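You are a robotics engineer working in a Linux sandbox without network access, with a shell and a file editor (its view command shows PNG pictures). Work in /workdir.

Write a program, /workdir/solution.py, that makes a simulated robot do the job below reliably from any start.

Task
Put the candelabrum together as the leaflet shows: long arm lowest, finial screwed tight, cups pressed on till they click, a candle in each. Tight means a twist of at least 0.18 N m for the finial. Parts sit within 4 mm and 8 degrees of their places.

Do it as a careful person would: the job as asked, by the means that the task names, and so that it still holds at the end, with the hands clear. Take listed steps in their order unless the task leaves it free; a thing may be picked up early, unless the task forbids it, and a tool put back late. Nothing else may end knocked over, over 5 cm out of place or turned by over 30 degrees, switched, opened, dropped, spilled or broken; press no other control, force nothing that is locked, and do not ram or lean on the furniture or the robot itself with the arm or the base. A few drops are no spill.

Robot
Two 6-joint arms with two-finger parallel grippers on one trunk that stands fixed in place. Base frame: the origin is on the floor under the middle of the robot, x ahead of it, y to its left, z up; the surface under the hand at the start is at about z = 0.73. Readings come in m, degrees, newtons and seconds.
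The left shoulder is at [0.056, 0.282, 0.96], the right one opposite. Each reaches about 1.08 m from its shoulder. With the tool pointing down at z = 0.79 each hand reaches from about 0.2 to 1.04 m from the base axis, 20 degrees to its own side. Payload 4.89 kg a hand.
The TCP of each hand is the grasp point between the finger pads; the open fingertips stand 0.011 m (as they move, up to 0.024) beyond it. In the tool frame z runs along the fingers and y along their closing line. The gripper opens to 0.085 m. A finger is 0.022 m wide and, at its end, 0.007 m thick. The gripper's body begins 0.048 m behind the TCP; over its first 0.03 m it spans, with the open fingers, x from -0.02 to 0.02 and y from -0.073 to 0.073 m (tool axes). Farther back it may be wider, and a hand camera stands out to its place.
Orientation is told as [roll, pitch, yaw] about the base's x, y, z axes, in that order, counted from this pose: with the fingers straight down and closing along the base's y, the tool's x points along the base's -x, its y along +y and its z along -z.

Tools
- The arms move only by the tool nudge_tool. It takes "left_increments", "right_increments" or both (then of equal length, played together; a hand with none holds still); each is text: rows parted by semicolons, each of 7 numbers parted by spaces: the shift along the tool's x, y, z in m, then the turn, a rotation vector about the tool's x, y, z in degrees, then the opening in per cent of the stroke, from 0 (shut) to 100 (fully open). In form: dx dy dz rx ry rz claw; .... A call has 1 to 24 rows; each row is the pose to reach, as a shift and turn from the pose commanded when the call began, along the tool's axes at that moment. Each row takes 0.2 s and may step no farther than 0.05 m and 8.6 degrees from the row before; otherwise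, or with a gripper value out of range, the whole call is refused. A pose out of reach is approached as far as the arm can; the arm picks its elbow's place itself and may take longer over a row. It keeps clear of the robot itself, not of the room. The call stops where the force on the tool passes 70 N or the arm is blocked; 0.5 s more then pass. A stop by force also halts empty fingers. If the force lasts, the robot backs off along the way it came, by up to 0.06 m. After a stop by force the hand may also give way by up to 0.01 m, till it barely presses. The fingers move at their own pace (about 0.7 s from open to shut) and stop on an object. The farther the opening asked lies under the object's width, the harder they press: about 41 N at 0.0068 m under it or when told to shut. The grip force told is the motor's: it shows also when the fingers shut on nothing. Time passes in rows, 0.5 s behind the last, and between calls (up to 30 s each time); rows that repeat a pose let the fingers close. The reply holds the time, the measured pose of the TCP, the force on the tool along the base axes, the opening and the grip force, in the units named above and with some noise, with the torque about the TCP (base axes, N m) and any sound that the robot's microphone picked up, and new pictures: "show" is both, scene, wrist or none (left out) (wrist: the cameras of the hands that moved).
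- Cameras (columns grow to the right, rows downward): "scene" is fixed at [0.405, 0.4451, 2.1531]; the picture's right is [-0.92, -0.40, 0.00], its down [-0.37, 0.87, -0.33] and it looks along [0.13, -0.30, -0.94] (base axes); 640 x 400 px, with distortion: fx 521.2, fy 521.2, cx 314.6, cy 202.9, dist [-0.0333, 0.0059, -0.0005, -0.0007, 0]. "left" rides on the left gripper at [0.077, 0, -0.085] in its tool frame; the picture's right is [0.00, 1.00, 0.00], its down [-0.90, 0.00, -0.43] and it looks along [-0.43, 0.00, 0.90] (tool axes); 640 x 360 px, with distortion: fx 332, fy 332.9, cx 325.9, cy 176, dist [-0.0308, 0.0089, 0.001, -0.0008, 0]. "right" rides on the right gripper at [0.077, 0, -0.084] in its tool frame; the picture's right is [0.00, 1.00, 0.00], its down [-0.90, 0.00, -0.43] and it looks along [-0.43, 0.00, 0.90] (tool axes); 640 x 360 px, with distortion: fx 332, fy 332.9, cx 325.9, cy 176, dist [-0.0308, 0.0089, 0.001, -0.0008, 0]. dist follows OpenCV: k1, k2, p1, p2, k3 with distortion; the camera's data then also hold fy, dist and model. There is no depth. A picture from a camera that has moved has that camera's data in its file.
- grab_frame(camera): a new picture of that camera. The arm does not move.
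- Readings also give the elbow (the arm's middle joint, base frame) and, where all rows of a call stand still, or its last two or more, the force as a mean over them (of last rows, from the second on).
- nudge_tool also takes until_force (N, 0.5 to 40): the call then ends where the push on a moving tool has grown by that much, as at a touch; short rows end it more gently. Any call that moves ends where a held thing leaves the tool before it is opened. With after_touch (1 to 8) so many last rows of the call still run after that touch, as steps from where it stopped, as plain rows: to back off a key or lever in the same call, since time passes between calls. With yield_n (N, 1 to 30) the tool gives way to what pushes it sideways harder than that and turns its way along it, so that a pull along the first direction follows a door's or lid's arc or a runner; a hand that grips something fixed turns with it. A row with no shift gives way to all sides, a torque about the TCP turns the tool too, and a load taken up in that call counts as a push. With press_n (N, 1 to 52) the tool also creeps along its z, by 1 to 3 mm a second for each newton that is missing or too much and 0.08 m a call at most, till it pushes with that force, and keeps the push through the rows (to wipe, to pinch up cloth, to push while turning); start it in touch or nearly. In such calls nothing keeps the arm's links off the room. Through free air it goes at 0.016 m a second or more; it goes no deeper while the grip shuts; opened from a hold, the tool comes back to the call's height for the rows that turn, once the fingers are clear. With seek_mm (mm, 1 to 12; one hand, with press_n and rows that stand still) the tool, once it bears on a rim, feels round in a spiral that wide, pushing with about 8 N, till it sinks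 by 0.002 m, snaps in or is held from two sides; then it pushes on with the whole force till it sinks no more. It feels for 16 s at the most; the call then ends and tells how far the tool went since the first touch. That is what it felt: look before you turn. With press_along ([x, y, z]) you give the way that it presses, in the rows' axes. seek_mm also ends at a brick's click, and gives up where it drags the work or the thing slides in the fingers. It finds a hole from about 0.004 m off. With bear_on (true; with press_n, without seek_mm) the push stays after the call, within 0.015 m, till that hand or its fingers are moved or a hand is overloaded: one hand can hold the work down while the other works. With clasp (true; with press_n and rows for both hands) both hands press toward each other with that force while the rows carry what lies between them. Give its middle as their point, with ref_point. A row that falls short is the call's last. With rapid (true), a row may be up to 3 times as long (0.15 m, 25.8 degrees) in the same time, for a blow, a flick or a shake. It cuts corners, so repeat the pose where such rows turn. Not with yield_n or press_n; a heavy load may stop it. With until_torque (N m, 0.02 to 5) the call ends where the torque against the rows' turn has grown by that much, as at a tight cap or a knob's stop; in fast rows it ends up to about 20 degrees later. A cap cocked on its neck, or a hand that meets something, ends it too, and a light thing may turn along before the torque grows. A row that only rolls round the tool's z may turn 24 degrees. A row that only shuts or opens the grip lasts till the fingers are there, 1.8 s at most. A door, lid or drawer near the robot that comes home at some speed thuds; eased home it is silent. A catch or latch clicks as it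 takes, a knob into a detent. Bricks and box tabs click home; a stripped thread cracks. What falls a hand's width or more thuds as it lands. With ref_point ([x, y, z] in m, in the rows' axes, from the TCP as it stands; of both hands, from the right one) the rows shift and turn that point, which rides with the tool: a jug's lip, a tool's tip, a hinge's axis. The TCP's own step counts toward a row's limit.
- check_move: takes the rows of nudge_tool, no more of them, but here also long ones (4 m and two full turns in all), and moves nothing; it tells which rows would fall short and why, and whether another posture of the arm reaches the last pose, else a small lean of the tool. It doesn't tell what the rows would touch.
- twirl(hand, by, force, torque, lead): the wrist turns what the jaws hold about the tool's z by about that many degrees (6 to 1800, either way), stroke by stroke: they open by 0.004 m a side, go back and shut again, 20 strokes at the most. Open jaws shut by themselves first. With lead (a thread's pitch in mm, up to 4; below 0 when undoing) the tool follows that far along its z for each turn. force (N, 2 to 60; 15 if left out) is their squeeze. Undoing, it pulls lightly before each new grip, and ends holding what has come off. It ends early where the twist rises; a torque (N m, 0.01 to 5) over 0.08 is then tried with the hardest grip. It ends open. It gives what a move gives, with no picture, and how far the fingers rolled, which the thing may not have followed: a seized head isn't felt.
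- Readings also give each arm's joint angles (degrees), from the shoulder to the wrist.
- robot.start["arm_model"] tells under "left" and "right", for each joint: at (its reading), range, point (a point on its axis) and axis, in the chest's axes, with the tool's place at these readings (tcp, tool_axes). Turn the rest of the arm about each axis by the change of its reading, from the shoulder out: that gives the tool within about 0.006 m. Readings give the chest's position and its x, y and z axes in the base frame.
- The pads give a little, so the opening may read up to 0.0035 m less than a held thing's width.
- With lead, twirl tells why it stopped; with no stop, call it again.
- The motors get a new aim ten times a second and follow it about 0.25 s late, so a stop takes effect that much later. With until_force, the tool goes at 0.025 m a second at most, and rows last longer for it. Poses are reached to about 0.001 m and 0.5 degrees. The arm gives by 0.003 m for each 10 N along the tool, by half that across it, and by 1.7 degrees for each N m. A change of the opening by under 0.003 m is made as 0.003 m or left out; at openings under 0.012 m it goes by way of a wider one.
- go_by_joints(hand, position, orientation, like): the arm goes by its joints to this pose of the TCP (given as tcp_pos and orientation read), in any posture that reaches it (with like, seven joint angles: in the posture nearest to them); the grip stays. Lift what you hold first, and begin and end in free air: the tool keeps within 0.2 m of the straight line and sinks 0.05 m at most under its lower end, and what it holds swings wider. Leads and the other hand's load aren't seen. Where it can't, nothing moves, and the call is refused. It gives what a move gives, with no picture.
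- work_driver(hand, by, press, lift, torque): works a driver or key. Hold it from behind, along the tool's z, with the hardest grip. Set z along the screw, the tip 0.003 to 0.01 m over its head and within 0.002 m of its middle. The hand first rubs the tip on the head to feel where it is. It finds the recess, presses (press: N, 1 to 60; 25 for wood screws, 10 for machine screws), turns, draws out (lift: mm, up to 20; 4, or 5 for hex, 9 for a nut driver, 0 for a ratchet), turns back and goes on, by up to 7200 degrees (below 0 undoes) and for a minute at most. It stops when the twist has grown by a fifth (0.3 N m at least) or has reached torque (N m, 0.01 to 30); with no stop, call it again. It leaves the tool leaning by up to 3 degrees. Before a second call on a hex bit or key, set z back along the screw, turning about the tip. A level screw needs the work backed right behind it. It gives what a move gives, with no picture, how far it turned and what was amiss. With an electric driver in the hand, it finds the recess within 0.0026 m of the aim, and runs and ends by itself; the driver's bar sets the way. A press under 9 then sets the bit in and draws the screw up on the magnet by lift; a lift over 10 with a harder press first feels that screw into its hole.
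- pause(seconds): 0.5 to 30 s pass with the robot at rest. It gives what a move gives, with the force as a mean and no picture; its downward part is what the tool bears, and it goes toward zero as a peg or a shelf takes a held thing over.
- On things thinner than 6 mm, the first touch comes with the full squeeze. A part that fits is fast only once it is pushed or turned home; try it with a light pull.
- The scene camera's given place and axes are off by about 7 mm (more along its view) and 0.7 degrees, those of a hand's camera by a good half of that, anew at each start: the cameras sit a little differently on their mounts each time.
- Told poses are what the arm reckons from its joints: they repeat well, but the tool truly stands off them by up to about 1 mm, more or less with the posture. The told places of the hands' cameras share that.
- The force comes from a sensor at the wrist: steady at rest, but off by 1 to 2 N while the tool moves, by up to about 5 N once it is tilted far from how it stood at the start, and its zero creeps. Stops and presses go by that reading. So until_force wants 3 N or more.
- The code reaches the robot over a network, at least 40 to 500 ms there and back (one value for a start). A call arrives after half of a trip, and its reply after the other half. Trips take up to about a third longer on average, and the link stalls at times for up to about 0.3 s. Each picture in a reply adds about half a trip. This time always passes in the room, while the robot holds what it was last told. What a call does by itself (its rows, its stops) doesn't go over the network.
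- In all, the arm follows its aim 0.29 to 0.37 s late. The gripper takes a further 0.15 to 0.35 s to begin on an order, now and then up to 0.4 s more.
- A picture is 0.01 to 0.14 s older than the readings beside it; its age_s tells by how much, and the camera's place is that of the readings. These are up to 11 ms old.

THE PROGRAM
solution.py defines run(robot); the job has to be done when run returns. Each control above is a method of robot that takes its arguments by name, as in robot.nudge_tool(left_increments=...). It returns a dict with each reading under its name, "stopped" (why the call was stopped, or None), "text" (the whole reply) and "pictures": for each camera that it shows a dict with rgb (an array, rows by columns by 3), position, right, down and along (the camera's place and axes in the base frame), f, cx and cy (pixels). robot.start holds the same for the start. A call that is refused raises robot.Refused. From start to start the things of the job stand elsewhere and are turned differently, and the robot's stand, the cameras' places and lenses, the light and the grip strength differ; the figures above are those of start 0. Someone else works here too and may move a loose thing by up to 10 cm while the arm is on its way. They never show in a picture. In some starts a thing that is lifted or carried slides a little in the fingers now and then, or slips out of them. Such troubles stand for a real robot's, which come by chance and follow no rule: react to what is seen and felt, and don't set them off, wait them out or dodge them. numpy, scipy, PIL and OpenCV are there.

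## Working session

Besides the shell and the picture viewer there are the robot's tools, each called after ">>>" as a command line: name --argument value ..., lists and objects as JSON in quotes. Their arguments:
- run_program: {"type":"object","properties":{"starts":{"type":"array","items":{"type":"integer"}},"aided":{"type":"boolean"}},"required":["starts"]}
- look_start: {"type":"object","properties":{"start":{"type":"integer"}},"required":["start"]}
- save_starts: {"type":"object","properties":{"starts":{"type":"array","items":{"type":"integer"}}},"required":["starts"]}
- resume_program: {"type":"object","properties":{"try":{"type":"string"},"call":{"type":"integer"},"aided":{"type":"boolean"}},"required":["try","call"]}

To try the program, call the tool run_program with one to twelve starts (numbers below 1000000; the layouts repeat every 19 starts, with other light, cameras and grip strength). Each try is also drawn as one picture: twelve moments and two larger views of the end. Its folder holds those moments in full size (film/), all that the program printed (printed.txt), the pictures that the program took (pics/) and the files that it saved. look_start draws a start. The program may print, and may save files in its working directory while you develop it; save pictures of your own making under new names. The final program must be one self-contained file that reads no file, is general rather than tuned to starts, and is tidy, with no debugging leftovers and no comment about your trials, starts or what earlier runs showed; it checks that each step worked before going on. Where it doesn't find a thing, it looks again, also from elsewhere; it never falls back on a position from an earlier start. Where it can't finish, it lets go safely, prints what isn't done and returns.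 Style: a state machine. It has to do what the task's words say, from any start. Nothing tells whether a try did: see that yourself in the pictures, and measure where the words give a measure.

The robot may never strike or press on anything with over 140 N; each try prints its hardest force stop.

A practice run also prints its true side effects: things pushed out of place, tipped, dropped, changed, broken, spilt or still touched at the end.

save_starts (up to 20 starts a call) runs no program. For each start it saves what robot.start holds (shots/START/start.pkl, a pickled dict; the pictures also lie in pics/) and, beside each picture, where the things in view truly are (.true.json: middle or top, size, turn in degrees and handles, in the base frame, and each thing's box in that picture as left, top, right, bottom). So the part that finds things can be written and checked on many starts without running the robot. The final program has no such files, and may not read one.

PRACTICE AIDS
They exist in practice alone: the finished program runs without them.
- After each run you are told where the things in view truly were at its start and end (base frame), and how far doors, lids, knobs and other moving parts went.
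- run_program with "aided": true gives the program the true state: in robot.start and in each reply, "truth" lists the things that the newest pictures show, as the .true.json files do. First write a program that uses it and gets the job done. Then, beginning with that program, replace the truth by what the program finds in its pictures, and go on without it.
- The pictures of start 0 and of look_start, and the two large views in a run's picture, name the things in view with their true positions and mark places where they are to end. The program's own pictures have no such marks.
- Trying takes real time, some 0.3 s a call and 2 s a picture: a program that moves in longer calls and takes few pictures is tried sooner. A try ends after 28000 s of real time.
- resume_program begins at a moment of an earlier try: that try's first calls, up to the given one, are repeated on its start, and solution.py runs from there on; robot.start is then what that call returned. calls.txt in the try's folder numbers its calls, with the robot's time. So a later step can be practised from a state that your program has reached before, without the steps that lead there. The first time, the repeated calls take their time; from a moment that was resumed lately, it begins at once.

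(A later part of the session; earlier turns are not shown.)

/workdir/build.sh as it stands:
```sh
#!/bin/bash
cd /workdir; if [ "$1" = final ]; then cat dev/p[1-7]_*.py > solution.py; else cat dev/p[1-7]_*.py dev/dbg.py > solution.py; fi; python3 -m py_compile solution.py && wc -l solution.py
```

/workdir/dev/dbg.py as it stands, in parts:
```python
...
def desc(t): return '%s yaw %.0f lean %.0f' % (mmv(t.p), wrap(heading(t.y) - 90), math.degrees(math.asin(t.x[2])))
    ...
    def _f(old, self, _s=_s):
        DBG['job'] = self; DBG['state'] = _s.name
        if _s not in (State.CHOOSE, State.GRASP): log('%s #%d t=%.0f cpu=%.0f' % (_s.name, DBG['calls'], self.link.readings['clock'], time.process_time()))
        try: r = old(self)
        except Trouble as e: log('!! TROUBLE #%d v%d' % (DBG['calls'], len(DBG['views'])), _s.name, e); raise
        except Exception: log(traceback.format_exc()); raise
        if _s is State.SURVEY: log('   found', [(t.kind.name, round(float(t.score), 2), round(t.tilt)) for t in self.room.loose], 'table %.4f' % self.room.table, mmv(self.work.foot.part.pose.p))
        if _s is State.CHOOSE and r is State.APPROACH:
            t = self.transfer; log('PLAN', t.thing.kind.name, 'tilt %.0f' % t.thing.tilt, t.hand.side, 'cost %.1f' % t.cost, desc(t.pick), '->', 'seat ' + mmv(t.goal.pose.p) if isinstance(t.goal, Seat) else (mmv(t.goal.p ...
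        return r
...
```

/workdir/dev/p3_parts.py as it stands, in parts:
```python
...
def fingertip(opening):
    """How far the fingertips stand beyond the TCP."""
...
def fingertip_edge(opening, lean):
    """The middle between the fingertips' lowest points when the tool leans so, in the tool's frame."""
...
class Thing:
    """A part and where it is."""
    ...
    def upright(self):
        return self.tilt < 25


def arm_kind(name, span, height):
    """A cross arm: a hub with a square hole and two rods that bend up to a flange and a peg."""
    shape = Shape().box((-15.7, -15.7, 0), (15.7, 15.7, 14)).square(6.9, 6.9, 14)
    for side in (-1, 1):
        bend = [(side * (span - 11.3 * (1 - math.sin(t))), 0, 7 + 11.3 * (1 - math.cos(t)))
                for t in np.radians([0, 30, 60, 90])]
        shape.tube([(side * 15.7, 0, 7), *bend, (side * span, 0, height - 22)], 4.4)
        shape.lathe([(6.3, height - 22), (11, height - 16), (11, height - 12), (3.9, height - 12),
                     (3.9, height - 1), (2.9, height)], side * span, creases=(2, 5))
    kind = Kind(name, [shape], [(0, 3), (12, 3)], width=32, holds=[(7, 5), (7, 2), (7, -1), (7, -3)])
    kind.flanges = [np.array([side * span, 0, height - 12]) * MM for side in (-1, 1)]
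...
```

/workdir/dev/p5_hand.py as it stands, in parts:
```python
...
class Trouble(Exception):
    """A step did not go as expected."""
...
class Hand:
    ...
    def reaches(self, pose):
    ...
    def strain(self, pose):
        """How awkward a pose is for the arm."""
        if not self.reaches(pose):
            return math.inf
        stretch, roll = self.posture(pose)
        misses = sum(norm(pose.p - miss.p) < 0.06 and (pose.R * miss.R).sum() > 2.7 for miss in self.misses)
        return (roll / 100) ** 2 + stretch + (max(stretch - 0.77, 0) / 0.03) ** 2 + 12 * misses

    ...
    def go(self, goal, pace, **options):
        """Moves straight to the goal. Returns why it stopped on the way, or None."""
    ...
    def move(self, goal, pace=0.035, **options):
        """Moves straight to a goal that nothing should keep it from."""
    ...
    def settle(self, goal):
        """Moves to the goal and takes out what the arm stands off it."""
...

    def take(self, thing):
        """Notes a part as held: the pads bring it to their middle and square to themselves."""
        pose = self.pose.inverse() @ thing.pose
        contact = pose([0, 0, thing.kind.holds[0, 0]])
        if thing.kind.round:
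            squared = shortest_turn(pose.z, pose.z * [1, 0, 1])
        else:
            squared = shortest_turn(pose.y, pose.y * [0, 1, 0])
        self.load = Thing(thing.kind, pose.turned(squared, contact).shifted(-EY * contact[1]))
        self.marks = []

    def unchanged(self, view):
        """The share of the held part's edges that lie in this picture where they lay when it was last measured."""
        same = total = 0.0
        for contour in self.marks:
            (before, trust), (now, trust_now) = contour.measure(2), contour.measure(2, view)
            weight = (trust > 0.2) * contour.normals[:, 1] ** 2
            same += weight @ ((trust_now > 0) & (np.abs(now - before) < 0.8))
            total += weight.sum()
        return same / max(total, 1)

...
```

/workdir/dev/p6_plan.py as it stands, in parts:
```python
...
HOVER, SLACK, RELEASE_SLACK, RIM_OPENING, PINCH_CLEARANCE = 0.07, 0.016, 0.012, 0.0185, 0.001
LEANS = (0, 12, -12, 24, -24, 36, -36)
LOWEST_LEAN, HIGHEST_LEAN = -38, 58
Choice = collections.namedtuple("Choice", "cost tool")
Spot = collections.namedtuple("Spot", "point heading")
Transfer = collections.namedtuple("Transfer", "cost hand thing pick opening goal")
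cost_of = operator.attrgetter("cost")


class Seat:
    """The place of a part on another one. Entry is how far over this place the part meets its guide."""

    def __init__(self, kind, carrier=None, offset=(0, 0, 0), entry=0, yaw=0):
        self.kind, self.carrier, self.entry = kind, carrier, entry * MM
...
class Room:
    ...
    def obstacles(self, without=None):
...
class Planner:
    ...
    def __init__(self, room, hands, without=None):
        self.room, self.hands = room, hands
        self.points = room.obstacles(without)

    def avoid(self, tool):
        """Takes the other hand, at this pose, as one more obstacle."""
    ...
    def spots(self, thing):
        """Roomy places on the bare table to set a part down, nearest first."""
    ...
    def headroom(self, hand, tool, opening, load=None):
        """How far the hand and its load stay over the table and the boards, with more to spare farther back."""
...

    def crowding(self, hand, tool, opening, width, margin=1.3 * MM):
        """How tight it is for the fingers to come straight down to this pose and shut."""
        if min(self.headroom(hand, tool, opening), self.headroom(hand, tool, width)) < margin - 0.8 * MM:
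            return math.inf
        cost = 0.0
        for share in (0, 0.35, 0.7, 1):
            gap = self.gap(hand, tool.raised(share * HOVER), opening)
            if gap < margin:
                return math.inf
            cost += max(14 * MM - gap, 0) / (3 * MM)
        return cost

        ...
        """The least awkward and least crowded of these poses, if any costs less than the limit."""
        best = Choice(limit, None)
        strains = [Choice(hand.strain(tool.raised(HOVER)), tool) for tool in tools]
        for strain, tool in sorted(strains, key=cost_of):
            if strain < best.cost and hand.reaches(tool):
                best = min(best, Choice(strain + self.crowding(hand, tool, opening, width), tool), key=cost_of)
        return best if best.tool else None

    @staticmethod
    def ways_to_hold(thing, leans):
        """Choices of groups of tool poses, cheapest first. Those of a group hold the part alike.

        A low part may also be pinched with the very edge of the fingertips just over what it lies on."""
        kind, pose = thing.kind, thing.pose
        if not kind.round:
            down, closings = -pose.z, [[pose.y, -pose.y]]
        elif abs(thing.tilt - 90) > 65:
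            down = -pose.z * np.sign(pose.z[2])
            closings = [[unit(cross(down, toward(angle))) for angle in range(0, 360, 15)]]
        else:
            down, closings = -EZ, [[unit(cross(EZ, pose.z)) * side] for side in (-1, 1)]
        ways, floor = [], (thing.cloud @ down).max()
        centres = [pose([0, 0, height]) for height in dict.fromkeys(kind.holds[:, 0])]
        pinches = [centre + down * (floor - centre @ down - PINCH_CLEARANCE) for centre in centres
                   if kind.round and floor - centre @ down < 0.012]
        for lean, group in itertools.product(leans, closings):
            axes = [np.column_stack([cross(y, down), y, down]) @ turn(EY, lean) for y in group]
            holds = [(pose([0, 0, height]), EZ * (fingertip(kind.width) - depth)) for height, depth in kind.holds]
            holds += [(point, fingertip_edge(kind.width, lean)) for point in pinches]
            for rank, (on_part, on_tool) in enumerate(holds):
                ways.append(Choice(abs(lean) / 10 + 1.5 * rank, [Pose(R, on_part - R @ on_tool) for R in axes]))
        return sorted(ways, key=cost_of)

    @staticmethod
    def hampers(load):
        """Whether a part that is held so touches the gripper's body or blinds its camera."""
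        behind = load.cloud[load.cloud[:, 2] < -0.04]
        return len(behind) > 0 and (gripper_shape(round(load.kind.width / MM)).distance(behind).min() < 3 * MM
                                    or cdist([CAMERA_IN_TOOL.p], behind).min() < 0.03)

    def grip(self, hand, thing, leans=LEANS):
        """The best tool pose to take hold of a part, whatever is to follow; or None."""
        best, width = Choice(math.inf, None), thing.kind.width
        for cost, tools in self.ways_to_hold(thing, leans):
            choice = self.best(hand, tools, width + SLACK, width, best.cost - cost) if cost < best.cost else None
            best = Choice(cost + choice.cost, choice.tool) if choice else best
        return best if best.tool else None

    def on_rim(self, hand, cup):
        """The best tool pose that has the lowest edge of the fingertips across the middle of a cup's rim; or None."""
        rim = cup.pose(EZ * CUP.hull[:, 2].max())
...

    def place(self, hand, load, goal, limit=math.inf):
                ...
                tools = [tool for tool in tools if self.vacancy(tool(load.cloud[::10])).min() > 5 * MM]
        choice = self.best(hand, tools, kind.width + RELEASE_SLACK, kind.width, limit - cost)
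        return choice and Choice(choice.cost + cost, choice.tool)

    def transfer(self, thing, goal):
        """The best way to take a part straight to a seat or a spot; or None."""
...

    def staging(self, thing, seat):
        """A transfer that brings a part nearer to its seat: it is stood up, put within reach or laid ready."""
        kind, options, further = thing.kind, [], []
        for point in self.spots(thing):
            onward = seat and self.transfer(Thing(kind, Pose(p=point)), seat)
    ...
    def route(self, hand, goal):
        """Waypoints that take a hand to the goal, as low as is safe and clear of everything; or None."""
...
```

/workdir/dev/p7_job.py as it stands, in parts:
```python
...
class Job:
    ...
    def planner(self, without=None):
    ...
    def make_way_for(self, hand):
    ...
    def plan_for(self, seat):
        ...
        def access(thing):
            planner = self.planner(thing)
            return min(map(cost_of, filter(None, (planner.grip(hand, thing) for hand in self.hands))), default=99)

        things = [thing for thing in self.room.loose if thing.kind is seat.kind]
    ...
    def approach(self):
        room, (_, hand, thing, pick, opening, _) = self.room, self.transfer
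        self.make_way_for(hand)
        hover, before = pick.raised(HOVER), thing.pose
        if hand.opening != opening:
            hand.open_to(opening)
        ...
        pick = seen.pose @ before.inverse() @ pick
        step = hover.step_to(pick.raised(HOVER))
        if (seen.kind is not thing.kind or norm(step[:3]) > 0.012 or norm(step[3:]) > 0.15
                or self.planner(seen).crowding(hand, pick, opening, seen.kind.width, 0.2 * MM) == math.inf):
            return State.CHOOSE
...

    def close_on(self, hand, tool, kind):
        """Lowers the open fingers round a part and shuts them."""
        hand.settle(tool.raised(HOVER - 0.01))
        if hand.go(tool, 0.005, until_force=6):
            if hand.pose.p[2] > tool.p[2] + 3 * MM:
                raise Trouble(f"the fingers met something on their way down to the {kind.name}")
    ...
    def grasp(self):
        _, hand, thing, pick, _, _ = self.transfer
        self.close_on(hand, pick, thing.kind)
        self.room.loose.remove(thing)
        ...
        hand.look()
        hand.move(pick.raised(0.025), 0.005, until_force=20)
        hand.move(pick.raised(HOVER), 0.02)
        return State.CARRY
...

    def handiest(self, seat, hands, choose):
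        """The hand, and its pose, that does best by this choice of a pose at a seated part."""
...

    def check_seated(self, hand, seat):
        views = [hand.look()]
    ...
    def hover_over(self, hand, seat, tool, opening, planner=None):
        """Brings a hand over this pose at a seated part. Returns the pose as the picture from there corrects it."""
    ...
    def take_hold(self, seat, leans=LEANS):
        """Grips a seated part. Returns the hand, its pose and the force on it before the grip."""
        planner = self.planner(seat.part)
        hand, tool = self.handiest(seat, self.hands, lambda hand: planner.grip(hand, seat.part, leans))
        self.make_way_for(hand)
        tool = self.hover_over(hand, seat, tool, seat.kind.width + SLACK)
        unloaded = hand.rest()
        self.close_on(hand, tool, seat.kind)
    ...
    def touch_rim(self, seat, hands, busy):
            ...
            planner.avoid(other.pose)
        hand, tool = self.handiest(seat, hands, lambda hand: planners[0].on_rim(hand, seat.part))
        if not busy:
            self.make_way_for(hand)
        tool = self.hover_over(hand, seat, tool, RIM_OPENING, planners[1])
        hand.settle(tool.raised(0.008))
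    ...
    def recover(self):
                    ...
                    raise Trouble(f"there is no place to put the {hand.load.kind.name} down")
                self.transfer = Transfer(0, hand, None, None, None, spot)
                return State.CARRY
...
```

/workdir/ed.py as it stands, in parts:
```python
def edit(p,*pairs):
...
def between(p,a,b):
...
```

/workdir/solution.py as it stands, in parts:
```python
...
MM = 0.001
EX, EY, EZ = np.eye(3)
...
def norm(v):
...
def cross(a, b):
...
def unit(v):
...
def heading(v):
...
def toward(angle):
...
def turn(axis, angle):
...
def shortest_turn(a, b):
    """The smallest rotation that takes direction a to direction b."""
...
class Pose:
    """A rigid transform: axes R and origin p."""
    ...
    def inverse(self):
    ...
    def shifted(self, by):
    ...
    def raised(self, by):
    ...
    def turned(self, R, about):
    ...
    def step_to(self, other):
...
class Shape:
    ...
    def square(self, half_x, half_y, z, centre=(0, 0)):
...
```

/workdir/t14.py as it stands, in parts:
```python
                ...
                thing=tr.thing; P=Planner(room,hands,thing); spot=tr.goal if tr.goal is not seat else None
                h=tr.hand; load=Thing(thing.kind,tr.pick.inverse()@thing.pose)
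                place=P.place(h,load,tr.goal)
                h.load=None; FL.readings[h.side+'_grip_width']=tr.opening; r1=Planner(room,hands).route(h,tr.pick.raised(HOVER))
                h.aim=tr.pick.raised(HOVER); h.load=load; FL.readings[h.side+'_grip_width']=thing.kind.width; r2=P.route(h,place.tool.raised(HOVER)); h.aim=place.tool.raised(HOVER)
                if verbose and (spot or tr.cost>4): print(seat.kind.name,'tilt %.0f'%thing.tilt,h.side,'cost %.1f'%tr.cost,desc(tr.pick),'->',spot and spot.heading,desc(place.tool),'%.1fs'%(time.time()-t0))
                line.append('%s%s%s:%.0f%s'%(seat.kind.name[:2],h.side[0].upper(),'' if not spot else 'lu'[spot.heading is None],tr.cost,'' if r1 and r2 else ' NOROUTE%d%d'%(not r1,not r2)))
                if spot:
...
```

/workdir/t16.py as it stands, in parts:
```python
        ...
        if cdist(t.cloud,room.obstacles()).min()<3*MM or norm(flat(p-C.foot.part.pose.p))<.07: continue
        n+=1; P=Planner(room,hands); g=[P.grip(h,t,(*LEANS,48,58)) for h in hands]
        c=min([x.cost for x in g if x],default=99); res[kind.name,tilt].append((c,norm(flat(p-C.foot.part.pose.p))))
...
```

```bash
cd /workdir && cp solution.py old/sol_024.py && python3 - <<'E'
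from ed import *
edit('dev/p5_hand.py',
('''        misses = sum(''','''        across = max(self.sign * (self.WRIST_BEHIND * pose.z - pose.p)[1] - 0.18, 0)
        misses = sum('''),
("        return (roll / 100) ** 2 + stretch + (max(stretch - 0.77, 0) / 0.03) ** 2 + 12 * misses",
 "        return ((roll / 100) ** 2 + stretch + (max(stretch - 0.77, 0) / 0.03) ** 2 + (across / 0.05) ** 2\n                + 12 * misses)"),
(between('dev/p5_hand.py','    def take(self','    def unchanged'),'''    def take(self, thing):
        self.load, self.marks = thing.held_by(self.pose), []

'''))
edit('dev/p3_parts.py',
('''        return self.tilt < 25
''','''        return self.tilt < 25

    def held_by(self, tool):
        """The part in the frame of a tool that shuts on it: the pads bring it to their middle and square."""
        pose = tool.inverse() @ self.pose
        if self.kind.round:
            squared = shortest_turn(pose.z, pose.z * [1, 0, 1])
        else:
            squared = shortest_turn(pose.y, pose.y * [0, 1, 0])
        along = pose.z @ (EZ * fingertip(self.kind.width) - pose.p)
        contact = pose.p + along * pose.z
        return Thing(self.kind, pose.turned(squared, contact).shifted(-EY * contact[1]))
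'''))
edit('dev/p6_plan.py',
('"cost hand thing pick opening goal"','"cost hand thing pick opening slanting goal"'),
('''cost_of = operator.attrgetter("cost")
''','''cost_of = operator.attrgetter("cost")


def hovering(tool, slanting=False, share=1.0):
    """The pose from which the fingers come to this one: over it, or back along the tool's own axis."""
    return tool.shifted(share * HOVER * (-tool.z if slanting else EZ))
'''),
('''        self.points = room.obstacles(without)
''','''        self.points = room.obstacles(without)
        self.picks = {}
'''),
(between('dev/p6_plan.py','    def crowding(','    @staticmethod\n    def ways_to_hold'),'''    def crowding(self, hand, tool, opening, width, slanting=False, margin=1.3 * MM):
        """How tight it is for the fingers to come to this pose and shut."""
        if min(self.headroom(hand, tool, opening), self.headroom(hand, tool, width)) < margin - 0.8 * MM:
            return math.inf
        way = [hovering(tool, slanting, share) for share in (0, 0.35, 0.7, 1)]
        cost = 0.0
        for pose in way + [way[-1].raised(rise) for rise in (0.03, 0.06, 0.1) if slanting]:
            gap = self.gap(hand, pose, opening)
            if gap < margin:
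                return math.inf
            cost += max(14 * MM - gap, 0) / (3 * MM)
        return cost

    def best(self, hand, tools, opening, width, slanting=False, limit=math.inf):
        """The least awkward and least crowded of these poses, if any costs less than the limit."""
        best = Choice(limit, None)
        strains = [Choice(hand.strain(hovering(tool, slanting)), tool) for tool in tools]
        for strain, tool in sorted(strains, key=cost_of):
            if strain < best.cost and hand.reaches(tool):
                best = min(best, Choice(strain + self.crowding(hand, tool, opening, width, slanting), tool), key=cost_of)
        return best if best.tool else None

'''),
(between('dev/p6_plan.py','    @staticmethod\n    def ways_to_hold','    @staticmethod\n    def hampers'),'''    @staticmethod
    def ways_to_hold(thing, leans):
        """Groups of tool poses that hold a part alike, with their costs and whether they close askew; cheapest first.

        A low part may also be pinched with the very edge of the fingertips just over what it lies on."""
        kind, pose = thing.kind, thing.pose
        if not kind.round:
            down, closings = -pose.z, [(0, [pose.y, -pose.y])]
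        elif abs(thing.tilt - 90) > 65:
            down = -pose.z * np.sign(pose.z[2])
            closings = [(0, [unit(cross(down, toward(angle))) for angle in range(0, 360, 15)])]
        else:
            down = -EZ
            closings = [(skew, [toward(heading(pose.z) + side + skew)]) for side in (-90, 90) for skew in (0, 20, -20)]
        floor = (thing.cloud @ down).max()
        centres = [pose([0, 0, height]) for height in dict.fromkeys(kind.holds[:, 0])]
        pinches = [centre + down * (floor - centre @ down - PINCH_CLEARANCE) for centre in centres
                   if kind.round and floor - centre @ down < 0.012]
        ways = []
        for lean, (skew, group) in itertools.product(leans, closings):
            axes = [np.column_stack([cross(y, down), y, down]) @ turn(EY, lean) for y in group]
            holds = [(pose([0, 0, height]), EZ * (fingertip(kind.width) - depth)) for height, depth in kind.holds]
            holds += [(point, fingertip_edge(kind.width, lean)) for point in pinches]
            for rank, (on_part, on_tool) in enumerate(holds):
                tools = [Pose(R, on_part - R @ on_tool) for R in axes]
                ways.append((abs(lean) / 10 + 1.5 * rank + abs(skew) / 2, skew != 0, tools))
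        return sorted(ways, key=operator.itemgetter(0))

'''),
(between('dev/p6_plan.py','    def grip(self','    def on_rim'),'''    def pick(self, hand, thing, tools, askew):
        """The best way for a hand to come to one of these poses at a part, as a transfer with no goal yet; or None."""
        width = thing.kind.width
        manners = [(0, SLACK + 4 * MM, False)] if askew else [(0, SLACK, False), (2, SLACK / 2, False)]
        if not thing.upright and tools[0].z[2] > -0.95:
            manners.append((6, manners[0][1], True))
        best = Transfer(math.inf, *[None] * 6)
        for extra, slack, slanting in manners:
            choice = self.best(hand, tools, width + slack, width, slanting, best.cost - extra)
            if choice:
                best = Transfer(choice.cost + extra, hand, thing, choice.tool, width + slack, slanting, None)
        return best if best.hand else None

'''),
("kind.width + RELEASE_SLACK, kind.width, limit - cost)","kind.width + RELEASE_SLACK, kind.width, limit=limit - cost)"),
(between('dev/p6_plan.py','    def transfer(self','    def staging'),'''    def transfer(self, thing, goal=None, leans=None):
        """The best way to take a part straight to a seat or a spot, or just to get hold of it; or None."""
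        best = Transfer(math.inf, *[None] * 6)
        ways = self.ways_to_hold(thing, leans or (LEANS if thing.upright else (*LEANS, 48, HIGHEST_LEAN)))
        for (number, (cost, askew, tools)), hand in itertools.product(enumerate(ways), self.hands):
            if cost >= best.cost:
                break
            key = thing, number, hand
            if not self.picks.get(key, True) or not any(map(hand.reaches, tools)):
                continue
            load = thing.held_by(tools[0])
            place = self.place(hand, load, goal, best.cost - cost) if goal else Choice(0, None)
            if place and key not in self.picks:
                self.picks[key] = None if self.hampers(load) else self.pick(hand, thing, tools, askew)
            pick = place and self.picks[key]
            if pick:
                best = min(best, pick._replace(cost=cost + pick.cost + place.cost, goal=goal), key=cost_of)
        return best if best.hand else None

'''),
('''        kind, options, further = thing.kind, [], []
        for point in self.spots(thing):''','''        kind, options, further = thing.kind, [], []
        for point in self.spots(thing) if self.transfer(thing) else ():'''))
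edit('dev/p7_job.py',
('''            planner = self.planner(thing)
            return min(map(cost_of, filter(None, (planner.grip(hand, thing) for hand in self.hands))), default=99)
''','''            transfer = self.planner(thing).transfer(thing)
            return transfer.cost if transfer else math.inf
'''),
('''        room, (_, hand, thing, pick, opening, _) = self.room, self.transfer
        self.make_way_for(hand)
        hover, before = pick.raised(HOVER), thing.pose
''','''        room, (_, hand, thing, pick, opening, slanting, _) = self.room, self.transfer
        self.make_way_for(hand)
        hover, before = hovering(pick, slanting), thing.pose
'''),
("        step = hover.step_to(pick.raised(HOVER))\n","        step = hover.step_to(hovering(pick, slanting))\n"),
("seen.kind.width, 0.2 * MM) == math.inf","seen.kind.width, slanting, 0.2 * MM) == math.inf"),
('''    def close_on(self, hand, tool, kind):
        """Lowers the open fingers round a part and shuts them."""
        hand.settle(tool.raised(HOVER - 0.01))
        if hand.go(tool, 0.005, until_force=6):
            if hand.pose.p[2] > tool.p[2] + 3 * MM:''','''    def close_on(self, hand, tool, kind, slanting=False):
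        """Brings the open fingers down round a part and shuts them."""
        hand.settle(hovering(tool, slanting, 0.85))
        if hand.go(tool, 0.005, until_force=6):
            if norm(hand.pose.p - tool.p) > 3.5 * MM:'''),
('''        _, hand, thing, pick, _, _ = self.transfer
        self.close_on(hand, pick, thing.kind)''','''        _, hand, thing, pick, _, slanting, _ = self.transfer
        self.close_on(hand, pick, thing.kind, slanting)'''),
('''        hand.move(pick.raised(0.025), 0.005, until_force=20)
        hand.move(pick.raised(HOVER), 0.02)''','''        hand.move(pick.raised(0.008 if slanting else 0.025), 0.005, until_force=20)
        hand.move(hovering(pick, slanting), 0.015)'''),
(between('dev/p7_job.py','    def handiest(','    def check_seated'),''),
('''        planner = self.planner(seat.part)
        hand, tool = self.handiest(seat, self.hands, lambda hand: planner.grip(hand, seat.part, leans))
        self.make_way_for(hand)
        tool = self.hover_over(hand, seat, tool, seat.kind.width + SLACK)
''','''        grip = self.planner(seat.part).transfer(seat.part, leans=leans)
        if not grip:
            raise Trouble(f"the {seat.kind.name} is out of reach on its seat")
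        hand = grip.hand
        self.make_way_for(hand)
        tool = self.hover_over(hand, seat, grip.pick, grip.opening)
'''),
('''        hand, tool = self.handiest(seat, hands, lambda hand: planners[0].on_rim(hand, seat.part))
''','''        choices = {hand: choice for hand in hands if (choice := planners[0].on_rim(hand, seat.part))}
        if not choices:
            raise Trouble("the cup's rim is out of reach")
        hand = min(choices, key=lambda hand: choices[hand].cost)
'''),
("self.hover_over(hand, seat, tool, RIM_OPENING, planners[1])","self.hover_over(hand, seat, choices[hand].tool, RIM_OPENING, planners[1])"),
("Transfer(0, hand, None, None, None, spot)","Transfer(0, hand, None, None, None, None, spot)"))
edit('t14.py',("load=Thing(thing.kind,tr.pick.inverse()@thing.pose)","load=thing.held_by(tr.pick)"),("route(h,tr.pick.raised(HOVER))","route(h,hovering(tr.pick,tr.slanting))"),("h.aim=tr.pick.raised(HOVER)","h.aim=hovering(tr.pick,tr.slanting)"),("' NOROUTE%d%d'%(not r1,not r2)))","' NOROUTE%d%d'%(not r1,not r2))+'/'*tr.slanting+'~'*int(tr.opening-thing.kind.width>SLACK+1e-4))"))
edit('t16.py',("g=[P.grip(h,t,(*LEANS,48,58)) for h in hands]","g=[P.transfer(t)]"))
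edit('dev/dbg.py',("desc(t.pick), '->'","desc(t.pick), 'slant' * t.slanting, 'askew' * int(t.opening - t.thing.kind.width > SLACK + 1e-4), '->'"))
E
./build.sh; (OMP_NUM_THREADS=1 timeout 560 python3 t14.py 100 101 102 103 104 105 106 108 109 111 112 114 > /tmp/a.txt 2>&1 & OMP_NUM_THREADS=1 timeout 560 python3 t16.py 2 106 108 109 111 112 114 > /tmp/b.txt 2>&1; wait; cat /tmp/a.txt /tmp/b.txt | sed 's/drR:.//g; s/drL:.//g; s/caR:.//g' | cut -c1-260)
```

```text
2129 solution.py
100 22s loL:8 shL:5 fiRl:35 fiRu:13 fiR:1     cuRl:20 cuRu:13 cuR:2 cuRu:16 cuR:1 cuRu:16 cuR:1 cuRu:11 cuR:1    
101 16s loL:6 shL:9 fiRl:29 fiRu:13 fiR:1     cuRu:15 cuR:1 cuRu:13 cuR:1 cuRu:13 cuR:1 cuRl:22 cuRu:13 cuR:1    
102 24s loL:5 shL:4 fiRu:27~ fiR:1     cuLu:14 cuL:1 cuLu:13 cuR:1 cuRu:13 cuL:1 cuRl:18 cuRu:12 cuR:1    
103 46s loL:6 shL:4 fiRl:19 fiRu:13 fiR:2     cuRl:19 cuRu:13 cuR:1 cuRl:19 cuRu:13 cuR:1 cuRl:23 cuRu:13 cuR:1 cuRl:20 cuRu:13 cuR:1    
104 47s loL:5 shL:4 fiRu:17 fiR:1     cuRu:14 cuR:1 cuRl:26 cuRu:14 cuR:1 cuRu:14 cuR:1 cuRl:19 cuRu:12 cuR:1    
105 19s loL:4 shR:4 fiRl:18 fiRu:12 fiR:1     cuRu:13 cuR:1 cuRu:14 cuR:1 cuRu:12 cuR:1 cuRl:18 cuRu:12 cuR:1    
106 28s loL:5 shL:8 fiLu:33~ fiR:2     cuRu:16 cuR:4 cuRl:24 cuRu:13 cuR:1 cuLu:17 cuL:1 cuRu:15 cuR:1    
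108 8s loL:4 shL:5 fiRu:13 fiR:1     cuRu:19 cuR:1 cuLu:13 cuR:1 cuRu:13 cuR:1 cuRu:11 cuR:1    
109 25s loL:12 shL:5 fiRl:20 fiRu:14 fiR:2     cuRu:14 cuR:1 cuRu:17 cuR:2 cuRl:21 cuRu:13 cuR:1 cuRu:13 cuR:1    
111 24s loL:7 shL:5 fiRl:21 fiRu:12 fiR:2     cuL:3 cuRu:18 cuL:1 cuRl:21 cuRu:13 cuR:1 cuRu:14 cuL:1    
112 9s loR:5 shL:4 fiRl:24 fiRu:13 fiR:1     cuR:3 cuR:2 cuRu:14 cuR:1 cuRu:18 cuR:1    
114 23s loL:5 shL:4 fiLl:25 fiRu:13 fiL:1     cuRu:18 cuR:3 cuRu:16 cuR:4 cuRu:17 cuR:1 cuRu:14 cuR:1    
('drip pan', 180) 36 none 0 at [] median cost 3.6
('drip pan', 0) 36 none 1 at [0.1] median cost 3.6
('cup', 90) 36 none 5 at [0.13 0.19 0.13 0.29 0.1 ] median cost 9.5
('cup', 180) 36 none 3 at [0.08 0.09 0.09] median cost 6.1
('candle', 90) 36 none 4 at [0.33 0.09 0.09 0.09] median cost 6.3
```

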